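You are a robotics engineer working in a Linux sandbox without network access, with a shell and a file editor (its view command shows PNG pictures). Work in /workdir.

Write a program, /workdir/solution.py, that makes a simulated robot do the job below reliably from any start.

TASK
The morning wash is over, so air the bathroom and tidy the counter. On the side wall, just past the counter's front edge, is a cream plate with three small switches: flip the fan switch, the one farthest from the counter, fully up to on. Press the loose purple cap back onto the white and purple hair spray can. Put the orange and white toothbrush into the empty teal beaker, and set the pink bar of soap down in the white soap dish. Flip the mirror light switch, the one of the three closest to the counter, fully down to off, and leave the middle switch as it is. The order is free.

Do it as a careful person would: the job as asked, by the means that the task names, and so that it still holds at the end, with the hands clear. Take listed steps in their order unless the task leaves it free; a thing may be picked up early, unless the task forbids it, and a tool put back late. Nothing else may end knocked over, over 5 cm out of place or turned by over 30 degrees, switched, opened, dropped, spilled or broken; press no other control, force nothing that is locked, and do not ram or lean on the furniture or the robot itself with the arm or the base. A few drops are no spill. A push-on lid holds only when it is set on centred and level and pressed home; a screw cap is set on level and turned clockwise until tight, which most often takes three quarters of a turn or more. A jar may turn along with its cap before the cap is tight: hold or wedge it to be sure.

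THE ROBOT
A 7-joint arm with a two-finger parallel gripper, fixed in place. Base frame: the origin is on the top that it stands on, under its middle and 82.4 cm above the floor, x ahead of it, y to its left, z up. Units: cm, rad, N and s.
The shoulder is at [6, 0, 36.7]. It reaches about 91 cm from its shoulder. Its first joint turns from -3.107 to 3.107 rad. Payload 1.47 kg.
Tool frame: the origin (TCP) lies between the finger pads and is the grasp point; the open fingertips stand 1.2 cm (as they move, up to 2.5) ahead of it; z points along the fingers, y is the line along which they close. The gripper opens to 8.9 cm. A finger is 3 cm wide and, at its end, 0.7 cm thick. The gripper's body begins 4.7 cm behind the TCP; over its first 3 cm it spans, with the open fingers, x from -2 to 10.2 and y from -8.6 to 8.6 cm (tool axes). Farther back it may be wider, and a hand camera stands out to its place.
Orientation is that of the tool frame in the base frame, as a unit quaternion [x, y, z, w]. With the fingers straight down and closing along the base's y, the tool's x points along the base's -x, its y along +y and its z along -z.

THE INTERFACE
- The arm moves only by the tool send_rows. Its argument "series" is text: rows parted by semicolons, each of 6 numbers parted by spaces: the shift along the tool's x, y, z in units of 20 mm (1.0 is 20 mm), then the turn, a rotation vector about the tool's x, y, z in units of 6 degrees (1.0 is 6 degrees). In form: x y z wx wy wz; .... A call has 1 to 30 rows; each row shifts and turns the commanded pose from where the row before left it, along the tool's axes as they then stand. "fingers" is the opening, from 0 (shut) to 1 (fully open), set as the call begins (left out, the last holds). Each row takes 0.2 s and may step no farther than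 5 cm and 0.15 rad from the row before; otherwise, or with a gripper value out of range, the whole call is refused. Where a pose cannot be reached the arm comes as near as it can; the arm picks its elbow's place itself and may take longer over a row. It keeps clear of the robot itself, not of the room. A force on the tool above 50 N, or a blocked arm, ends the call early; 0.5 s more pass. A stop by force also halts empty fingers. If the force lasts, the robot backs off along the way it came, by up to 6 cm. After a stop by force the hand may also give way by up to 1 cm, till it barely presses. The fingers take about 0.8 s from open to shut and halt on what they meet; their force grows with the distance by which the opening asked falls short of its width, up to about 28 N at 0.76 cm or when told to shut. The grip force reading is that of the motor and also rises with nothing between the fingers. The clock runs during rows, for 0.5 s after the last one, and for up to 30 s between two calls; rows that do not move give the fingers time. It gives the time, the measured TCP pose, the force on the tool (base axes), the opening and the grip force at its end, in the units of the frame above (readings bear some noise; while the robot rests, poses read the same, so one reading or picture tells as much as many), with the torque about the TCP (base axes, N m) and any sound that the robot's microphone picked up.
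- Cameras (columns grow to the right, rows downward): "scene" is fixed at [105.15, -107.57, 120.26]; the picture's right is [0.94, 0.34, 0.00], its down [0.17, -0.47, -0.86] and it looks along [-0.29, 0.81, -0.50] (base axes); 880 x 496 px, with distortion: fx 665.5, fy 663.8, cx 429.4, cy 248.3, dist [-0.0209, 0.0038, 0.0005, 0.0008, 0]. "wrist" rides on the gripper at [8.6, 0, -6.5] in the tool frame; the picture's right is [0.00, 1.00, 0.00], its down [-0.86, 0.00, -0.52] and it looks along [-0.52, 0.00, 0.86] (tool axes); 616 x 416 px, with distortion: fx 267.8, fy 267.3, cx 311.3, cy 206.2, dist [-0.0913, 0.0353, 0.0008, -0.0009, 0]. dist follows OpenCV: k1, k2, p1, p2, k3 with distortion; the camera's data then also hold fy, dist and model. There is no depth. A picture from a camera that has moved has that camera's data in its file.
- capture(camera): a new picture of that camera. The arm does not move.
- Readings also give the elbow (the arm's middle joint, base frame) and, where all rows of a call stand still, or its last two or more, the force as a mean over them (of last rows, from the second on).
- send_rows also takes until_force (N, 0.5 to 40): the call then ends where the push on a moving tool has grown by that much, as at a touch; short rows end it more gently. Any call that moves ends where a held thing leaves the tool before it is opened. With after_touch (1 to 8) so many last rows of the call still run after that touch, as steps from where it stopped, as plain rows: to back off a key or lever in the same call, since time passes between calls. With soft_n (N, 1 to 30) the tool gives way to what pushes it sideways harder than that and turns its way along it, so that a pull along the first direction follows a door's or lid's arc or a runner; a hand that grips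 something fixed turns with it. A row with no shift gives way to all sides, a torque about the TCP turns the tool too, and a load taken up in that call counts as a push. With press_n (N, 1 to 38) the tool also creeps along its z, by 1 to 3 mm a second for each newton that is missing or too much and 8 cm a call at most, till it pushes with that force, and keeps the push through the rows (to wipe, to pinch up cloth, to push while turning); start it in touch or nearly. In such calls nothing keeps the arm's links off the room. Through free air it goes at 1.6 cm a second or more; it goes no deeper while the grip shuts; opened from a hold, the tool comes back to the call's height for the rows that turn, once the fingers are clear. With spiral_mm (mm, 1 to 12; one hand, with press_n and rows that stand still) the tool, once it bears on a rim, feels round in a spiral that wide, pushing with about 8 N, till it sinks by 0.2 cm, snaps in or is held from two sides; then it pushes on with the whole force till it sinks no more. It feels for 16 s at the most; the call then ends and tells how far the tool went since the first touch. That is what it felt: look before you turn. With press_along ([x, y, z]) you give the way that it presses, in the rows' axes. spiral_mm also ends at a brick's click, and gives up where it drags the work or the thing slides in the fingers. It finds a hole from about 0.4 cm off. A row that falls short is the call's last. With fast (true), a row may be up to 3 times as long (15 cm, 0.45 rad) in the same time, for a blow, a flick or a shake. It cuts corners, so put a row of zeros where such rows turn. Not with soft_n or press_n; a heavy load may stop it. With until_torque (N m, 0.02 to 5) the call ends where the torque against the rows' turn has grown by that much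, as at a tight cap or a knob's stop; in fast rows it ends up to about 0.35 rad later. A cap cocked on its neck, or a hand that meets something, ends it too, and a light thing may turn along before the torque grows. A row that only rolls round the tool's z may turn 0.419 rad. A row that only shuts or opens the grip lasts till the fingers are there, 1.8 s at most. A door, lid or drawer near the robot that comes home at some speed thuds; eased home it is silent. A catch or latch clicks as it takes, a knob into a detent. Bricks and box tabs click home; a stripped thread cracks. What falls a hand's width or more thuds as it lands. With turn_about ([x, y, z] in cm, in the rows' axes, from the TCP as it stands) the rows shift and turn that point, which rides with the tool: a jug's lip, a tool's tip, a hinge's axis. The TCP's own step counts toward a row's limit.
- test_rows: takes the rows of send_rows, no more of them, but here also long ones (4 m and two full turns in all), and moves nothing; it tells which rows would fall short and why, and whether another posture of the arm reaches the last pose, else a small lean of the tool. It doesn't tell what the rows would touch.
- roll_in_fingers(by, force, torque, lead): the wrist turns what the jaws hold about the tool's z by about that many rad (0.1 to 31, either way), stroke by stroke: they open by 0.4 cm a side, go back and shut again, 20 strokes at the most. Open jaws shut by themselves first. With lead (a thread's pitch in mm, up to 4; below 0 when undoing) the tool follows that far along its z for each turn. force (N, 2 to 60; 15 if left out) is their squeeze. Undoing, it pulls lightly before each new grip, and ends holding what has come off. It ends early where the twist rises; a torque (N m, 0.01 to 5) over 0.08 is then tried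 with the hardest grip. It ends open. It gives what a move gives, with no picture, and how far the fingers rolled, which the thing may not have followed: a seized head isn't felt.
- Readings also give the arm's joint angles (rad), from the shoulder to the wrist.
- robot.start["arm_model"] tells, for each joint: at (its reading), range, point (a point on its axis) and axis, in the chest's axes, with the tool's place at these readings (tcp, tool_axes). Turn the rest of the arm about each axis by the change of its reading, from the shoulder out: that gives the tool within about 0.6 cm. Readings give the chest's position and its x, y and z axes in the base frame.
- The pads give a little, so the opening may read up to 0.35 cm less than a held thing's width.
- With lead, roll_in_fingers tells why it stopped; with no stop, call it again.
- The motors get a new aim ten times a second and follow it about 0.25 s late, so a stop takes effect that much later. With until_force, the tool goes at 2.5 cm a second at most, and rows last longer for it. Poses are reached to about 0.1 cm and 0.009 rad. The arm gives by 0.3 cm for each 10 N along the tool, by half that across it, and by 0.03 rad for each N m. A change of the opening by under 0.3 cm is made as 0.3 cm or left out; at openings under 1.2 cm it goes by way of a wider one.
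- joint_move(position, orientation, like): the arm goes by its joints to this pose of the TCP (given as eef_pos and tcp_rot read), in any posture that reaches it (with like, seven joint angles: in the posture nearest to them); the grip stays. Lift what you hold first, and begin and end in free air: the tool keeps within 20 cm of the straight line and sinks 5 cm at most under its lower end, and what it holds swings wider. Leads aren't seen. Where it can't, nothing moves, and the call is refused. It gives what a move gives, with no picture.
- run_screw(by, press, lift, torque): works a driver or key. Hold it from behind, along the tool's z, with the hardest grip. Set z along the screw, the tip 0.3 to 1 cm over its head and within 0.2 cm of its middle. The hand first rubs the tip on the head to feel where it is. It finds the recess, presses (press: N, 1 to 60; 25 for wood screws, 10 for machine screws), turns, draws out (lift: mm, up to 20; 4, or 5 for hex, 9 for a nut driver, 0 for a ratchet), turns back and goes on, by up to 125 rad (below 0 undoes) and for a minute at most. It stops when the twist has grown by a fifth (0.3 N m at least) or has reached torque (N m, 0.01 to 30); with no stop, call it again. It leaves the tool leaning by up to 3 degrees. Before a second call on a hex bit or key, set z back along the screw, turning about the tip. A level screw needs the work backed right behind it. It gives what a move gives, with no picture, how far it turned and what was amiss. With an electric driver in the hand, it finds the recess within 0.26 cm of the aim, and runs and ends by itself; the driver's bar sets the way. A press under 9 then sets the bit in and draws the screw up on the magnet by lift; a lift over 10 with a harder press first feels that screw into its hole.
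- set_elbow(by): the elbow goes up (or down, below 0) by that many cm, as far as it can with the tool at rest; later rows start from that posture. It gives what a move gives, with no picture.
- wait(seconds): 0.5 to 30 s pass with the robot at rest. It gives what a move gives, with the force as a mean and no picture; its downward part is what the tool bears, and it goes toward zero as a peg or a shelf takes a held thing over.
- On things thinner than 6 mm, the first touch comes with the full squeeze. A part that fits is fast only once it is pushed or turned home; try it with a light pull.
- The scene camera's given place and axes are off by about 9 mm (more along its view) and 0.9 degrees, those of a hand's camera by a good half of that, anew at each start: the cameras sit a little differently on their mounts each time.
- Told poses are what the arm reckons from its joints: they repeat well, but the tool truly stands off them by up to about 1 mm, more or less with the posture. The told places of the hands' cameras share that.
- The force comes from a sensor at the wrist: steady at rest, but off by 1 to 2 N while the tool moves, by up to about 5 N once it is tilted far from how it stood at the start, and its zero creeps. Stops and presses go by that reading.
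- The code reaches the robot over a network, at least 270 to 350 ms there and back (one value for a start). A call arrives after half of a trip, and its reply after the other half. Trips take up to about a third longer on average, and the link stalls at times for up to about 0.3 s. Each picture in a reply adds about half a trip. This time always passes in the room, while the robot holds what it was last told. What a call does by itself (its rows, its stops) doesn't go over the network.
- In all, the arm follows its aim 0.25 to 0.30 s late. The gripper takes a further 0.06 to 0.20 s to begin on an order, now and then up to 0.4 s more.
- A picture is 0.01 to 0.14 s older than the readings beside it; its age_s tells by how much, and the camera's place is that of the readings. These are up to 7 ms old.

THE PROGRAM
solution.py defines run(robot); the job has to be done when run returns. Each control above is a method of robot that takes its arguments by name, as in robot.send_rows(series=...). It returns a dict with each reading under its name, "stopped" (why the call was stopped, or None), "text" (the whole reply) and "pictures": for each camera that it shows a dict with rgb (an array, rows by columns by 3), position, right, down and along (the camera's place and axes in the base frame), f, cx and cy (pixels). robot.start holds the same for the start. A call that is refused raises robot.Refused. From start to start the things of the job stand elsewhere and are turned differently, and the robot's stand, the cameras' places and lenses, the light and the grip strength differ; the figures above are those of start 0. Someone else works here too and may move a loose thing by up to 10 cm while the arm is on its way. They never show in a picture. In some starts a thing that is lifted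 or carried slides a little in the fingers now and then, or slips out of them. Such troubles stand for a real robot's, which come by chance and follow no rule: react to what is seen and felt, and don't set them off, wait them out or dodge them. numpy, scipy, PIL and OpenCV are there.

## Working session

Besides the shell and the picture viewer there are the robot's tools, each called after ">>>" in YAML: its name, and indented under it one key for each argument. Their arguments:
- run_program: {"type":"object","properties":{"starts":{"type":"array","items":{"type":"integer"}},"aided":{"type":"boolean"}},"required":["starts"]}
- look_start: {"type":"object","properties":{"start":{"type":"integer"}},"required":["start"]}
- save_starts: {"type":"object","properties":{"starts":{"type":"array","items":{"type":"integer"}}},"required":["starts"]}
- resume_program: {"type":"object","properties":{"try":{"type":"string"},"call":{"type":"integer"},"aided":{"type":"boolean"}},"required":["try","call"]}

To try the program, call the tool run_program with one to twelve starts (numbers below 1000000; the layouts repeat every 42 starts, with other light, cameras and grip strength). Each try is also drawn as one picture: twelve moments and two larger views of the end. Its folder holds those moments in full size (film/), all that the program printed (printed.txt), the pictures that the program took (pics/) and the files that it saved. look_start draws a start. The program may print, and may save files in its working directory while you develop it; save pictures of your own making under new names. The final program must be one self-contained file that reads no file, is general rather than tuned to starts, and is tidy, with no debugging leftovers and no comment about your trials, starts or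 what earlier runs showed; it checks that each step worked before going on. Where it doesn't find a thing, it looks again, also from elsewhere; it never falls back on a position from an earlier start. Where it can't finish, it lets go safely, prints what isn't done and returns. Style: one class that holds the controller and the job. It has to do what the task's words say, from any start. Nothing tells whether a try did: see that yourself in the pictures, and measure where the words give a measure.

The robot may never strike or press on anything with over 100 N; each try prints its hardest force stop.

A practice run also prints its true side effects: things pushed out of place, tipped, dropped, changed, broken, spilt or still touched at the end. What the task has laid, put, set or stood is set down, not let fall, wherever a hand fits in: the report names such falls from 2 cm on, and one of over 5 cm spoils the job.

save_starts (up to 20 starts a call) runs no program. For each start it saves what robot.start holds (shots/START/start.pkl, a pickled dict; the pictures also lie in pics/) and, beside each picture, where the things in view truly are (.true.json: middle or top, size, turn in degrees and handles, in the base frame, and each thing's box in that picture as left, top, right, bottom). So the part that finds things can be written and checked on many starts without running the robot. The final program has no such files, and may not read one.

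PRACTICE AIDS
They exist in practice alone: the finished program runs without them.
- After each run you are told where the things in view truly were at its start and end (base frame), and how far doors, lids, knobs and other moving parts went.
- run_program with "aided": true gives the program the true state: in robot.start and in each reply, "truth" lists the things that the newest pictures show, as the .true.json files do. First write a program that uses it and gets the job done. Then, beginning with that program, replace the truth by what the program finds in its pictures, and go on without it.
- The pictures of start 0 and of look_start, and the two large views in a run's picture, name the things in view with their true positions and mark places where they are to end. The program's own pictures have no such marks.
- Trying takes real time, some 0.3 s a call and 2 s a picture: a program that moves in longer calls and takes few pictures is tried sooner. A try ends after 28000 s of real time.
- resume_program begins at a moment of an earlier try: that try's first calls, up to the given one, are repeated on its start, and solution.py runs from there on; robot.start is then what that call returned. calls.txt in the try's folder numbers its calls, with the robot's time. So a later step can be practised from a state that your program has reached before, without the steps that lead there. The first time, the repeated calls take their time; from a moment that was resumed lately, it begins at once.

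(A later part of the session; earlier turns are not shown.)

```bash
cd /workdir && sed -n 960,1260p solution.py
```

```text
    @staticmethod
    def holds(name):
        """The tool poses, in the thing's frame, that grip it, and how much each is to be avoided."""
        if name == "cap":
            tilt, height = grid(np.radians(np.arange(-20, 61, 5)), (4.0, 4.7))
            return (np.outer(height, UP), pointing(0 * tilt, tilt)), 0.5 * tilt ** 2 + 0.6 * (height - 4.0)
        if name == "fallen cap":
            tilt = np.radians(np.arange(-180, 180, 10))
            R = np.vstack([pointing(0 * tilt, tilt), pointing(0, -np.pi / 2) @ spin(2, [np.pi / 2, -np.pi / 2])])
            return (np.outer(SIZE["cap"][2] / 2 - 0.9 * R[:, 2, 2], UP) - R[:, :, 2], R), np.zeros(len(R))
        if name == "beaker":
            tilt = np.radians(np.arange(-15, 61, 15))
            return (np.outer(9.3 + 0 * tilt, UP), pointing(0 * tilt, tilt)), 0.5 * tilt ** 2
        if name == "soap":
            along, side, tilt = grid((0.0,), (0.0,), np.radians(np.arange(-30, 49, 6)))
            lowest, gap, inset, avoid = 0.55 - 0.4 * abs(tilt), 5.5, 0.9, 1.5 * tilt ** 2
        else:
            along, side, tilt = grid((-5, -2.5, 0, 3, 4, 5), (0, np.pi), np.radians((-30, -20, 0, 20, 30, 40, 50)))
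            lowest, gap, inset, avoid = 0.0, 1.0, 0.5, 0.5 * tilt ** 2 + 0.3 * (along == 3)
        R = pointing(side, tilt)
        # The spot of the pads that is to meet the thing lies toward the corner that hangs lowest.
        spot = np.outer(np.clip(4 * tilt, -1, 1), [inset - 1.5, 0, 0]) + (fingertip(gap) - inset) * UP
        x = along - (R @ spot[..., None])[:, 0, 0]
        return (np.c_[x, 0 * x, lowest + fingertip(gap) * np.cos(tilt) + 1.5 * abs(np.sin(tilt))], R), avoid

    @staticmethod
    def alike(name, pose):
        """The poses that leave a thing looking as it does in this one."""
        yaw = np.arange(0, 2 * np.pi, np.pi / 18 if name in ROUND else 2 * np.pi if name == "brush" else np.pi)
        return np.tile(pose[0], (len(yaw), 1)), pose[1] @ spin(2, yaw)

    @staticmethod
    def nearest_alike(name, pose, wanted):
        """The pose that looks like this one and is turned most nearly as wanted."""
        R = pose[1].T @ wanted
        yaw = np.arctan2(R[1, 0] - R[0, 1], R[0, 0] + R[1, 1])
        yaw = yaw if name in ROUND else 0 if name == "brush" else np.pi * np.round(yaw / np.pi)
        return pose[0], pose[1] @ spin(2, yaw)

    def homes(self, name, things):
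        """The poses in which a thing is put away."""
        if name == "cap":
            return self.alike(name, raised(things["can"], CAP_SEAT))
        if name == "soap":
            return self.alike(name, raised(things["dish"], DISH_FLOOR))
        lean, yaw = grid((-0.2, 0.0, 0.2), np.arange(18) * np.pi / 9)
        R = spin(2, yaw) @ spin(1, lean - np.pi / 2)
        foot = things["beaker"][0] + BEAKER_FLOOR * UP - 4 * R[:, :, 0] * FLAT
        return foot + R @ [SIZE["brush"][0], 0, -0.5], R

    def handling(self, name, things, poses, holds, home=False):
        """How hard it is to take or leave a thing with each of the holds (rows) at each of the poses (columns)."""
        around = {other: pose for other, pose in things.items() if other != name}
        beside = {other: pose for other, pose in around.items() if not home or other != HOME[name]}
        h, i = grid(np.arange(len(holds[0])), np.arange(len(poses[0])))
        tools = compose(picked(poses, i), picked(holds, h))
        cost = self.effort(tools, (RELEASE_GAP if home else APPROACH_GAP)[name], around if name == "brush" else beside,
                           CRUISE - CAP_SEAT * (home and name == "cap"))
        cost[abs(tools[1][:, 2, 1]) > 0.05] = np.inf
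        return (cost + 0.5 * (1 + tools[1][:, 2, 2]) ** 2).reshape(len(holds[0]), -1)

    def homing(self, name, things):
        """For each hold, how hard it is to put the thing away with it."""
        holds, cost = self.holds(name)
        if name == "brush":
            cost = np.where(holds[0][:, 0] + 1.8 * holds[1][:, 0, 2] > 2.2, cost, np.inf)
        ok = np.isfinite(cost)
        cost[ok] += self.handling(name, things, self.homes(name, things), picked(holds, ok), True).min(1)
        return cost

    def picking(self, name, things):
        """For each hold, how hard it is to take the thing with it, and the thing's pose that goes with that."""
        starts = self.alike(name, things[name])
        cost = self.handling(name, things, starts, self.holds(kind_of(name, things[name]))[0])
        if self.clearance(*stacked([things[name]]), thing_balls(name), {}, floor=False)[0] < -0.2:
            cost += np.inf
        return cost.min(1), picked(starts, cost.argmin(1))

    def fits(self, name, poses, things):
        """The room that a thing has in each pose on the counter: from the others, and from the counter's edge."""
        around = {other: pose for other, pose in things.items() if other != name}
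        from_edge = (poses[0] - self.room[0]) @ self.room[1][:, 1] - COUNTER_EDGE
        return np.minimum(self.clearance(*poses, thing_balls(name), around, floor=False), from_edge - 3.5)

    def free_spots(self, name, any_way_up=False):
        """Poses in which a thing could be laid down, at the few most open spots of the counter."""
        x, y = grid(np.arange(-80, -5, 2.0), np.arange(COUNTER_EDGE + 6, 41, 2.0))
        p = self.room[0] + np.c_[x, y, 0 * x] @ self.room[1].T
        radius = np.linalg.norm((p - SHOULDER) * FLAT, axis=1)
        worth = (np.minimum(self.distance(p + UP, self.others(name)), 7) + np.minimum(y - COUNTER_EDGE, 12) / 2
                 + np.minimum(self.distance(p + 9 * UP, self.others(name)), 13) - abs(radius - 48) / 6)
        unseen = [(place, 20) for other, place in self.last_seen.items() if other not in (name, *self.things)]
        for place, berth in unseen + [(pose[0] * FLAT, 10) for pose in self.balked]:
            worth -= np.clip(berth - np.linalg.norm(p - place, axis=1), 0, None)
        spots = []
        for _ in range(3):
            spots.append(p[worth.argmax()])
            worth[np.linalg.norm(p - spots[-1], axis=1) < 9] = -np.inf
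        i, yaw, tip = grid(np.arange(3), np.arange(18) * np.pi / 9, np.arange(4 if any_way_up else 1))
        poses = resting(name, np.array(spots)[i], yaw, tip)
        room = self.fits(name, poses, self.things)
        if room.max() <= 1.2:
            raise Setback(f"there is no free spot for the {name}")
        return picked(poses, room > 1.2)

    def shifts(self, name):
        """The poses to which a thing can be shifted along the counter; one that is to stay keeps near its origin."""
        start = self.things[name]
        length, angle = grid((5, 8, 12, 17) if name in HOME else (NUDGE,), np.arange(32) * np.pi / 16)
        steps = length[:, None] * spin(2, angle)[:, :, 0]
        if name not in HOME:
            steps += self.origins.get(name, start[0]) - start[0]
        R = np.tile(start[1], (len(steps), 1, 1))
        room = np.min([self.fits(name, (start[0] + share * steps, R), self.things) for share in (0.35, 0.7, 1)], 0)
        ok = room > min(0.6, self.fits(name, stacked([start]), self.things)[0])
        return list(zip(start[0] + steps[ok], R[ok]))

    def pushing(self, name, goal):
        """How hard it is to bring a flat thing to the goal with the shut fingers, and their pose in its frame.

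        They go behind the slippery soap, and onto the floor of the dish.
        """
        start, inside = self.things[name], name == "dish"
        way = unit((goal[0] - start[0]) @ start[1])
        behind, yaw, tilt = grid((0.0, -1.2) if inside else np.arange(4.5, 11), np.arange(12) * np.pi / 6,
                                 (0, 0.35, 0.7, 0.95, -0.35, -0.7, -0.95))
        R = pointing(np.arctan2(way[1], way[0]) + yaw, tilt)
        p = -behind[:, None] * way - R[:, :, 2] * (fingertip(0) - 0.8)
        p[:, 2] = (DISH_FLOOR if inside else 0.4) + fingertip(0) * np.cos(tilt) + 1.5 * abs(np.sin(tilt))
        cost = 0.1 * abs(behind) + 0.5 * tilt ** 2 + (not inside) * (abs(np.sin(2 * yaw)) + 0.5 * np.cos(yaw) ** 2)
        cost += self.effort(compose(start, (p, R)), 0, self.others(name) if inside else self.things, CRUISE)
        cost += self.effort(compose(goal, (p + 2 * way * (not inside), R)), 0, self.others(name), CRUISE)
        return cost.min() / 2, picked((p, R), cost.argmin())

    def dragging(self, name, goal):
        """How hard it is to reach in for a thing and drag it to the goal, the hold for that, and the opening.

        The fingers take the soap by its sides or by its ends, and may get under the stand's overhang for that.
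        The cap they pinch from any side, however it lies, and with their very tips if need be.
        """
        start, around, options = self.things[name], self.others(name), []
        middle, shift = middle_of(name, start), goal[0] - start[0]
        if name == "soap":
            grips = [(heading(start[1]), 5.5, APPROACH_GAP[name]), (heading(start[1]) + np.pi / 2, 8.4, FULL_GAP)]
        else:
            grips = [(bearing(middle) + yaw, 4.8, 7.4) for yaw in np.arange(8) * np.pi / 8]
        side, tilt, across, depth = grid((0, np.pi), np.radians(np.arange(-64, 65, 8)), np.linspace(-0.8, 0.8, 5),
                                         (1.5,) if name == "soap" else (1.5, 0.75, 0.0, -0.7))
        # The pads meet the thing's middle this far behind their tips, when those just clear the counter.
        deepest = (middle[2] - 0.25 - 1.5 * abs(np.sin(tilt)) - across * np.sin(tilt)) / np.cos(tilt)
        for yaw, width, gap in grips:
            spot = np.c_[across, 0 * across, fingertip(width) - np.minimum(depth, deepest)]
            first = compose((middle, pointing(yaw + side, tilt)), (-spot, np.eye(3)))
            path = [drawn_back(first, length) for length in np.arange(0, REACH_IN, 1.5)]
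            path += [(first[0] + share * shift, first[1]) for share in (0.25, 0.5, 1)]
            q, strain = postures(*first)
            ok = np.flatnonzero((deepest > 0.6) & np.isfinite(strain) & (self.arm_clearance(q, around) > 0.4))
            for tools, (balls, floor) in itertools.product(path, ((hand_balls(gap), True), (finger_balls(gap), False))):
                ok = ok[self.clearance(*picked(tools, ok), balls, around, floor, from_side=True) > 0.4]
            cost = np.full(len(tilt), np.inf)
            cost[ok] = (across ** 2 + tilt ** 2 + 4 * (1.5 - depth))[ok]
            for tools in (first, path[-1]):
                cost[ok] += self.effort(drawn_back(picked(tools, ok), REACH_IN), gap, around, CRUISE)
            options.append((cost.min() / 2, compose(invert(start), picked(first, cost.argmin())), gap))
        return min(options, key=lambda option: option[0])

    def righting(self, holds):
        """For each hold on a fallen cap, how hard it is to get it upright, and the pose to lay it down in first.

        Each move takes it across or end to end, and turns it over by a quarter at the most.
        """
        spots = self.free_spots("cap", any_way_up=True)
        there = self.handling("cap", self.things, spots, holds)
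        to_go = np.where(spots[1][:, 2, 2] > 0.9, 0, np.inf)
        for _ in range(2):
            to_go = np.minimum(to_go, 4 + (there + (there + to_go).min(1)[:, None]).min(0))
        return (there + to_go).min(1), picked(spots, (there + to_go).argmin(1))

    def plan(self, name):
        """The next move toward putting a thing away, as (what to do, to which thing, its pose, the hold, the goal).

        Where the thing or its home is hemmed in, the move only makes room.
        """
        fallen = kind_of(name, self.things[name]) != name
        holds, avoid = self.holds(kind_of(name, self.things[name]))
        picking, starts = self.picking(name, self.things)
        homing, goals = self.righting(holds) if fallen else (self.homing(name, self.things), None)
        h = (picking + homing).argmin()
        cost, best = picking[h] + homing[h], (self.put_home, name, picked(starts, h), picked(holds, h))
        if fallen:
            best = self.lay_down, *best[1:], picked(goals, h)
        elif cost > 6 and np.isfinite(picking.min()) and np.isfinite(homing.min()):
            spots = self.free_spots(name)
            there = self.handling(name, self.things, spots, holds)
            total = (picking + avoid)[:, None] + there + (there + homing[:, None]).min(0) + 1
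            if total.min() < cost:
                h, s = np.unravel_index(total.argmin(), total.shape)
                cost, best = total.min(), (self.lay_down, name, picked(starts, h), picked(holds, h), picked(spots, s))
        for other in MAKE_ROOM[name]:
            if cost < (np.inf if other == "cap" else 9) or other not in self.things:
                continue
            options = []
            for goal in self.shifts(other):
                things = {**self.things, other: goal}
                after = self.picking(name, things)[0] + (self.homing(name, things) if other == "dish" else homing)
                options.append((after.min() + 0.015 * ((goal[0] - self.things[other][0]) ** 2).sum() + 2, goal))
            for after, goal in sorted(options, key=lambda option: option[0]):
                if after < cost:
                    extra, move = self.shifting(other, goal)
                    if after + extra < cost:
                        cost, best = after + extra, move
        if not np.isfinite(cost):
            raise Setback(f"the hand has no room to bring the {name} to the {HOME[name]}")
        return best

    def shifting(self, name, goal):
        """How hard it is to shift a thing along the counter to the goal, and the move that does it."""
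        if name not in ROUND:
            cost, hold = self.pushing(name, goal)
            if np.isfinite(cost) or name == "dish":
                return cost, (self.push, name, self.things[name], hold, goal)
        if name in HOME:
            cost, hold, gap = self.dragging(name, goal)
            return cost + 4, (self.drag, name, self.things[name], hold, goal, gap)
        holds, avoid = self.holds(name)
        starts, goals = self.alike(name, self.things[name]), self.alike(name, goal)
        cost = avoid[:, None] + sum(self.handling(name, self.things, poses, holds) for poses in (starts, goals))
        h, i = np.unravel_index(cost.argmin(), cost.shape)
        return cost.min() / 2, (self.slide, name, picked(starts, i), picked(holds, h), picked(goals, i))

    # ---- Taking and setting down ----

    def check_plan(self, planned):
        """Look, and make sure that no thing stands clearly elsewhere than was planned for."""
        self.look()
        for name, (p, R) in planned.items():
            now = self.nearest_alike(name, self.things[name], R) if name in self.things else None
            if now is None or np.linalg.norm(now[0] - p) > 1.0 or np.linalg.norm(turn_between(R, now[1])) > 0.2:
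                raise Setback(f"the {name} is no longer where it was")

    def come_down(self, name, start, hold):
        """Bring the tool to just over its hold on a thing, looking on the way down. Gives the thing's pose."""
        planned = dict(self.things)
        self.travel(raised(compose(start, hold), CRUISE))
        for height in (9.0, 4.0, 1.0):
            self.check_plan(planned)
            start = self.nearest_alike(name, self.things[name], start[1])
            p, R = raised(compose(start, hold), height)
            self.move((p * FLAT + self.tool[0][2] * UP, R), (p, R))
        return start

    def touch_down(self, pose, touch=3.0):
        """Go down to a pose, and a little beyond, till something bears the tool. Gives how far over it that was."""
        if self.tool[0][2] < pose[0][2] + 1.4 or not self.glide(raised(pose, 1.2), pace=0.4, touch=touch + 1):
            self.glide(raised(pose, -1.2), pace=0.12, touch=touch)
        return self.tool[0][2] - pose[0][2]

    def take(self, name, start, hold):
        self.set_gap(APPROACH_GAP[name])
        start = self.come_down(name, start, hold)
        if name != "brush":
            self.move(compose(start, hold))
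        elif abs(self.touch_down(compose(start, hold))) > 0.6:
            self.balked.append(self.tool)
            raise Setback("the fingers did not get down to the counter beside the brush")
        self.set_gap(0)
        if not HELD_GAP[name][0] < self.gap < HELD_GAP[name][1]:
            self.balked.append(self.tool)
            self.set_gap(APPROACH_GAP[name])
            raise Setback(f"the fingers missed the {name}")
        self.held = name
        del self.things[name]
        self.grip = np.where([1, 0, 1], compose(invert(self.tool), start)[0], invert(hold)[0]), hold[1].T

    def tool_for(self, goal):
        """The tool's pose that puts the held thing at the goal."""
        return compose(goal, invert(self.grip))

    def let_go(self, pose=None):
        """Open the fingers a little, leave the thing where it is, or in the pose that it is known to have, and rise."""
        name, self.held = self.held, None
        self.things[name] = pose or compose(self.tool, self.grip)
        self.set_gap(RELEASE_GAP[name])
        if name == "brush" and self.things[name][1][2, 0] > 0.7:
            p, R = self.tool
            self.glide((p - 4.5 * R[:, 2] + 2 * UP, R), pace=0.5, touch=6)
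        self.rise()

    def leave_in_dish(self, load):
        """Let the soap go in the dish, whose sloping walls leave the fingers little room to open.

        load is the upward force on the tool as it carried the soap. Unless that grows, the soap or the dish clings
        to the fingers: then they go back down, shut, and open a little higher.
        """
        down, self.held = self.tool, None
        self.things["soap"] = compose(down, self.grip)
        self.set_gap(RELEASE_GAP["soap"])
        for height in (0.7, 1.2):
            self.glide(raised(self.tool, 1.6), pace=0.3)
            if self.rest(1.5)[2] - load > 0.15:
```

```bash
cd /workdir && sed -n 1260,1560p solution.py
```

```text
            if self.rest(1.5)[2] - load > 0.15:
                break
            self.touch_down(down)
            self.set_gap(0)
            self.glide(raised(down, height), pace=0.2)
            self.set_gap(RELEASE_GAP["soap"] + 0.15)
        self.rise()

    def set_down(self, goal):
        """Carry the held thing to a pose on the bare counter and leave it there."""
        planned = dict(self.things)
        self.travel(raised(self.tool_for(goal), CRUISE))
        for height in (9.0, 3.0):
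            self.check_plan(planned)
            self.move(raised(self.tool_for(goal), height))
        if self.touch_down(self.tool_for(goal)) > 2.5:
            raise Setback(f"the {self.held} met something over the counter")
        self.let_go(goal)

    def free_hand(self):
        """Lay whatever the hand holds on a free spot of the counter."""
        if self.held:
            spots = self.free_spots(self.held, any_way_up=self.held == "cap")
            cost = self.handling(self.held, self.things, spots, stacked([invert(self.grip)]))[0]
            cost -= 30 * spots[1][:, 2, 2]
            if not np.isfinite(cost).any():
                raise Setback(f"there is no spot to lay the {self.held} down")
            self.set_down(picked(spots, cost.argmin()))

    # ---- The moves that a plan is made of ----

    def lay_down(self, name, start, hold, goal):
        self.take(name, start, hold)
        self.set_down(goal)

    def slide(self, name, start, hold, goal):
        self.take(name, start, hold)
        self.origins.setdefault(name, start[0])
        self.move(raised(self.tool, 0.5), raised(self.tool_for(goal), 0.5), pace=0.3, touch=10)
        self.touch_down(self.tool_for(goal))
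        self.let_go(goal)

    def push(self, name, start, hold, goal):
        self.set_gap(0)
        pose, shift = compose(self.come_down(name, start, hold), hold), goal[0] - start[0]
        if name == "dish":
            self.touch_down(pose)
            self.origins.setdefault(name, start[0])
            # The fingers may slide over its floor, as far as its wall, before the dish comes along.
            for _ in range(3):
                self.bear_down((self.tool[0] + shift, self.tool[1]))
                likely = goal[0] - shift / 3, goal[1]
                seen, quality, share = self.fit(name, likely, [self.capture()], self.others(name))
                shift = goal[0] - seen[0]
                if quality < SEEN or share < 0.3 or np.linalg.norm(shift) < 0.5:
                    break
        else:
            self.move(pose)
            p, R = self.tool
            slack = self.clearance(*stacked([self.tool]), finger_balls(0), {name: self.things[name]}, floor=False)[0]
            self.glide((p + shift + slack * unit(shift), R), pace=0.4, touch=6)
            self.glide((self.tool[0] - unit(shift), R), pace=0.4, touch=6)
        self.things[name] = goal
        self.rise()

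    def drag(self, name, start, hold, goal, gap):
        """Reach in along the fingers and drag a thing out to where it can be picked up."""
        planned = dict(self.things)
        self.set_gap(gap)
        pose = compose(self.come_down(name, start, drawn_back(hold, REACH_IN)), hold)
        try:
            self.move(drawn_back(pose, REACH_IN), drawn_back(pose, REACH_IN / 2))
            self.check_plan(planned)
            self.move(compose(self.nearest_alike(name, self.things[name], start[1]), hold), pace=0.2)
            self.set_gap(0)
            if self.gap < HELD_GAP[name][0]:
                raise Setback(f"the fingers missed the {name}")
            self.glide((pose[0] + goal[0] - start[0], pose[1]), pace=0.3, touch=10)
            self.things[name] = goal
        finally:
            self.set_gap(gap)
            self.glide(drawn_back(self.tool, REACH_IN), pace=0.4, touch=6)
        self.rise()

    def put_home(self, name, start, hold):
        self.take(name, start, hold)
        for tries_left in (2, 1, 0):
            try:
                load = self.bring_home(name)
                break
            except Setback:
                if self.held and tries_left and self.find(HOME[name]):
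                    self.find_missing()
                if not self.held or not tries_left or HOME[name] not in self.things:
                    raise
        if name == "cap":
            self.press_cap(load)
        if name == "soap":
            self.leave_in_dish(load)
        else:
            self.let_go()

    def bring_home(self, name):
        """Carry the held thing over its home and lower it till the home bears it.

        Gives the upward force on the tool as it was just before.
        """
        planned, home = dict(self.things), HOME[name]
        cost = self.handling(name, planned, self.homes(name, planned), stacked([invert(self.grip)]), True)[0]
        if not np.isfinite(cost.min()):
            raise Setback(f"the {name} can't be brought to the {home} as it is held")

        def over_home(height):
            return raised(self.tool_for(picked(self.homes(name, self.things), cost.argmin())), height)

        self.travel(over_home(CRUISE - CAP_SEAT * (name == "cap")))
        for height in {"cap": (4.5, 4.5), "soap": (9.0, 4.0, 4.0), "brush": (11.5, 11.5)}[name]:
            self.check_plan(planned)
            self.move(over_home(self.tool[0][2] - over_home(0)[0][2]), over_home(height))
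        load = self.rest(1.5)[2]
        # A thing that has slid down in the fingers comes to rest that much earlier. Only the cap has no room for doubt.
        sag = self.sag() if name == "cap" else {"soap": 1.4, "brush": 3.0}[name]
        seat, sag = over_home(min(sag, 0)), max(sag, 0)
        off = self.seat_cap(seat, sag) if name == "cap" else self.touch_down(seat, 2.5)
        if not -0.6 < off < sag + 0.95:
            raise Setback(f"the {name} did not come to rest in its place")
        if name == "brush":
            self.check_beaker(off)
        return load

    def seat_cap(self, pose, sag):
        """Lower the cap over the can's top. Gives how far over the pose it comes to rest.

        Where its rim lands on the can instead and doesn't slide on under a light push, the torque tells on which
        side it bears, and the cap is moved that way.
        """
        for _ in range(7):
            force, torque = self.rest(1.0), np.array(self.reading["wrist_torque"])
            off = self.touch_down(pose, 2.5)
            if not 0.95 < off - sag < 4:
                break
            push = self.bear_down(*[self.tool] * 8) - force
            if self.tool[0][2] < pose[0][2] + off - 0.3:
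                pose = self.tool[0] * FLAT + pose[0][2] * UP, pose[1]
                self.glide(raised(self.tool, 0.3), pace=0.3)
                continue
            rim = self.tool[1] @ self.grip[0]
            twist = 100 * (np.array(self.reading["wrist_torque"]) - torque) - np.cross(rim, push)
            pose = pose[0] + unit(np.cross(UP, twist)) * (0.3 if off - sag < 2.6 else 0.7), pose[1]
            self.glide(raised(self.tool, 1.0), pace=0.3)
            self.move(raised(pose, off + 1.0), pace=0.2)
        return off

    def press_cap(self, load):
        """Press the cap home; once it is fast, the can comes along when the cap is lifted a little."""
        for push in (16, 23, 30):
            self.glide(raised(self.tool, -3), pace=0.15, touch=push)
            pressed = self.tool
            # An arm that is still under load only straightens at first, so it may take more than one lift.
            for _ in range(3):
                if self.tool[0][2] < pressed[0][2] + 0.9:
                    self.glide(raised(pressed, 1.2), pace=0.2)
            self.cap_locked = load - self.rest(1.5)[2] > 0.55
            self.touch_down(raised(pressed, 0.5), 2.5)
            if self.cap_locked:
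                return
        raise Setback("the cap did not lock on the can")

    # ---- The switches ----

    def lever_push(self, lever, way):
        """The tool's pose that has the shut fingers' edge on a level with the lever's pivot; None if out of reach."""
        origin, axes = self.room
        spot = origin + axes @ [-1.5, SWITCH_PITCH * lever, self.switch_height]
        yaw, pitch = grid(np.linspace(0, 1, 6), np.linspace(0, 0.32, 5))
        R = pointing(heading(axes) + yaw * wrap(bearing(spot) - heading(axes)), np.pi / 2 - pitch)
        p = spot - R @ [1.5 * way, 0, fingertip(0)]
        corners = np.array([(x, y, fingertip(0)) for x in (-1.5, 1.5) for y in (-0.7, 0.7)])
        room = -((p[:, None] + corners @ R.transpose(0, 2, 1) - origin) @ axes[:, 0]).max(1)
        cost = postures(p + 2 * UP, R, 121)[1] + postures(p - 2 * UP, R, 121)[1] - 4 * room
        return picked((p, R), cost.argmin()) if np.isfinite(cost.min()) else None

    def push_lever(self, pose, way):
        back = -unit(pose[1][:, 2] * FLAT)
        p, R = raised(pose, -1.9 * way)
        self.set_gap(0)
        self.travel((p + 8 * back, R))
        self.move((p + 2.5 * back, R))
        self.glide((p, R), pace=0.3, touch=8)
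        self.glide(raised(pose, 0.3 * way), pace=0.12, touch=8)
        p = self.tool[0] - 0.3 * way * UP
        self.glide((p + 4 * back, R), pace=0.6)
        self.glide((p + 14 * back, R))

    def graze_lever(self, lever, way, aside):
        """Flip a lever that only the outer corner of a fingertip reaches, with the arm at full stretch."""
        origin, axes = self.room
        self.set_gap(5.2)
        corner = np.array([-1.5, self.gap / 2 + 0.6, fingertip(self.gap)])
        off_axis = corner * FLAT
        line = unit((HAND[2] + corner[2]) * UP + unit(off_axis) * (np.linalg.norm(off_axis) - HAND[0]))
        toward = unit((origin + axes @ [-2.05, SWITCH_PITCH * lever + aside, 0] - SHOULDER) * FLAT)

        def stretched(height, distance):
            rise = self.switch_height + way * height - SHOULDER[2]
            ray = toward * np.sqrt(distance ** 2 - rise ** 2) + rise * UP
            R = frame(ray, UP - axes[:, 1]) @ frame(line, np.array([1.0, 0, 0])).T
            return SHOULDER + ray - R @ corner, R

        self.travel(stretched(-2.0, 86))
        self.glide(*[stretched(-2.0, d) for d in (90, 92, 93, 93.6)], pace=0.6)
        for _ in range(5):
            self.glide(stretched(-2.0, FULL_STRETCH + 0.1), pace=0.07)
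            if np.linalg.norm(compose(self.tool, (corner, np.eye(3)))[0] - SHOULDER) > FULL_STRETCH - 0.02:
                break
        self.glide(*[stretched(h, FULL_STRETCH + 0.1) for h in np.linspace(-1.9, 0.8, 25)], touch=15)
        self.glide(*[stretched(0.8, d) for d in (93, 90, 84, 76)])

    # ---- The job ----

    def flip(self, lever, way):
        """Flip the lever numbered 1 (nearest the counter) or -1 (farthest from it) up (1) or down (-1)."""
        asides = [0.1, 1.1, 0.6, 0.35, 0.85, 0.6]
        while self.lever_state(lever) != way:
            if not asides:
                raise Setback("the lever did not go over")
            pose, aside = self.lever_push(lever, way), asides.pop()
            if pose is None:
                self.graze_lever(lever, way, aside)
            else:
                self.push_lever(pose, way)

    def is_home(self, name):
        (p, R), home = self.things[name], self.things[HOME[name]]
        along, across, up = abs((p - home[0]) @ home[1])
        if name == "soap":
            return up > 0.5 and along < 1.6 and across < 1.2 and abs(R[:, 0] @ home[1][:, 1]) < 0.35
        return up > 5 and (name != "cap" or self.cap_locked)

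    def put_away(self, name):
        """Bring a thing to its home, making room first where that is needed, and see that it is there."""
        for _ in range(8):
            self.find_missing()
            for needed in (name, HOME[name]):
                if needed not in self.things:
                    self.lost -= {name, HOME[name]}
                    raise Setback(f"the {needed} is not to be seen")
            if self.is_home(name):
                self.stowed.add(name)
                return
            move, moved, *how = self.plan(name)
            move(moved, *how)
            self.find(moved)
        raise Setback(f"the {name} is not in its place")

    def attempt(self, step, *arguments, tries=6):
        """Do a step, starting it anew after a setback. Gives the last setback if it can't be done."""
        for _ in range(tries):
            try:
                self.free_hand()
                return step(*arguments)
            except Setback as setback:
                trouble = str(setback)
                with contextlib.suppress(Setback):
                    self.rise()
        return trouble

    def drop_off(self):
        """As a last resort, leave what the hand holds on whatever lies under it."""
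        with contextlib.suppress(Setback):
            if self.held:
                self.glide((self.tool[0] * FLAT, self.tool[1]), pace=0.3, touch=3)
                self.let_go()

    def run(self):
        steps = {"the mirror light is not switched off": (self.flip, 1, -1),
                 "the fan is not switched on": (self.flip, -1, 1),
                 "the soap is not in its dish": (self.put_away, "soap"),
                 "the cap is not on the can": (self.put_away, "cap"),
                 "the toothbrush is not in the beaker": (self.put_away, "brush")}
        lost = self.attempt(self.survey, tries=2)
        troubles = {undone: lost or self.attempt(*step) for undone, step in steps.items()}
        # Once more: the other steps may have made room for one that failed, or a thing may have been disturbed since.
        for undone, step in steps.items():
            if not lost and step[0] == self.put_away:
                troubles[undone] = self.attempt(*step, tries=3)
        if self.attempt(self.rise, tries=2):
            self.drop_off()
        report = [f"Not done: {undone}: {trouble}." for undone, trouble in troubles.items() if trouble]
        print("\n".join(report) or "The job is done.")


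def run(robot):
    BathroomJob(robot).run()
```

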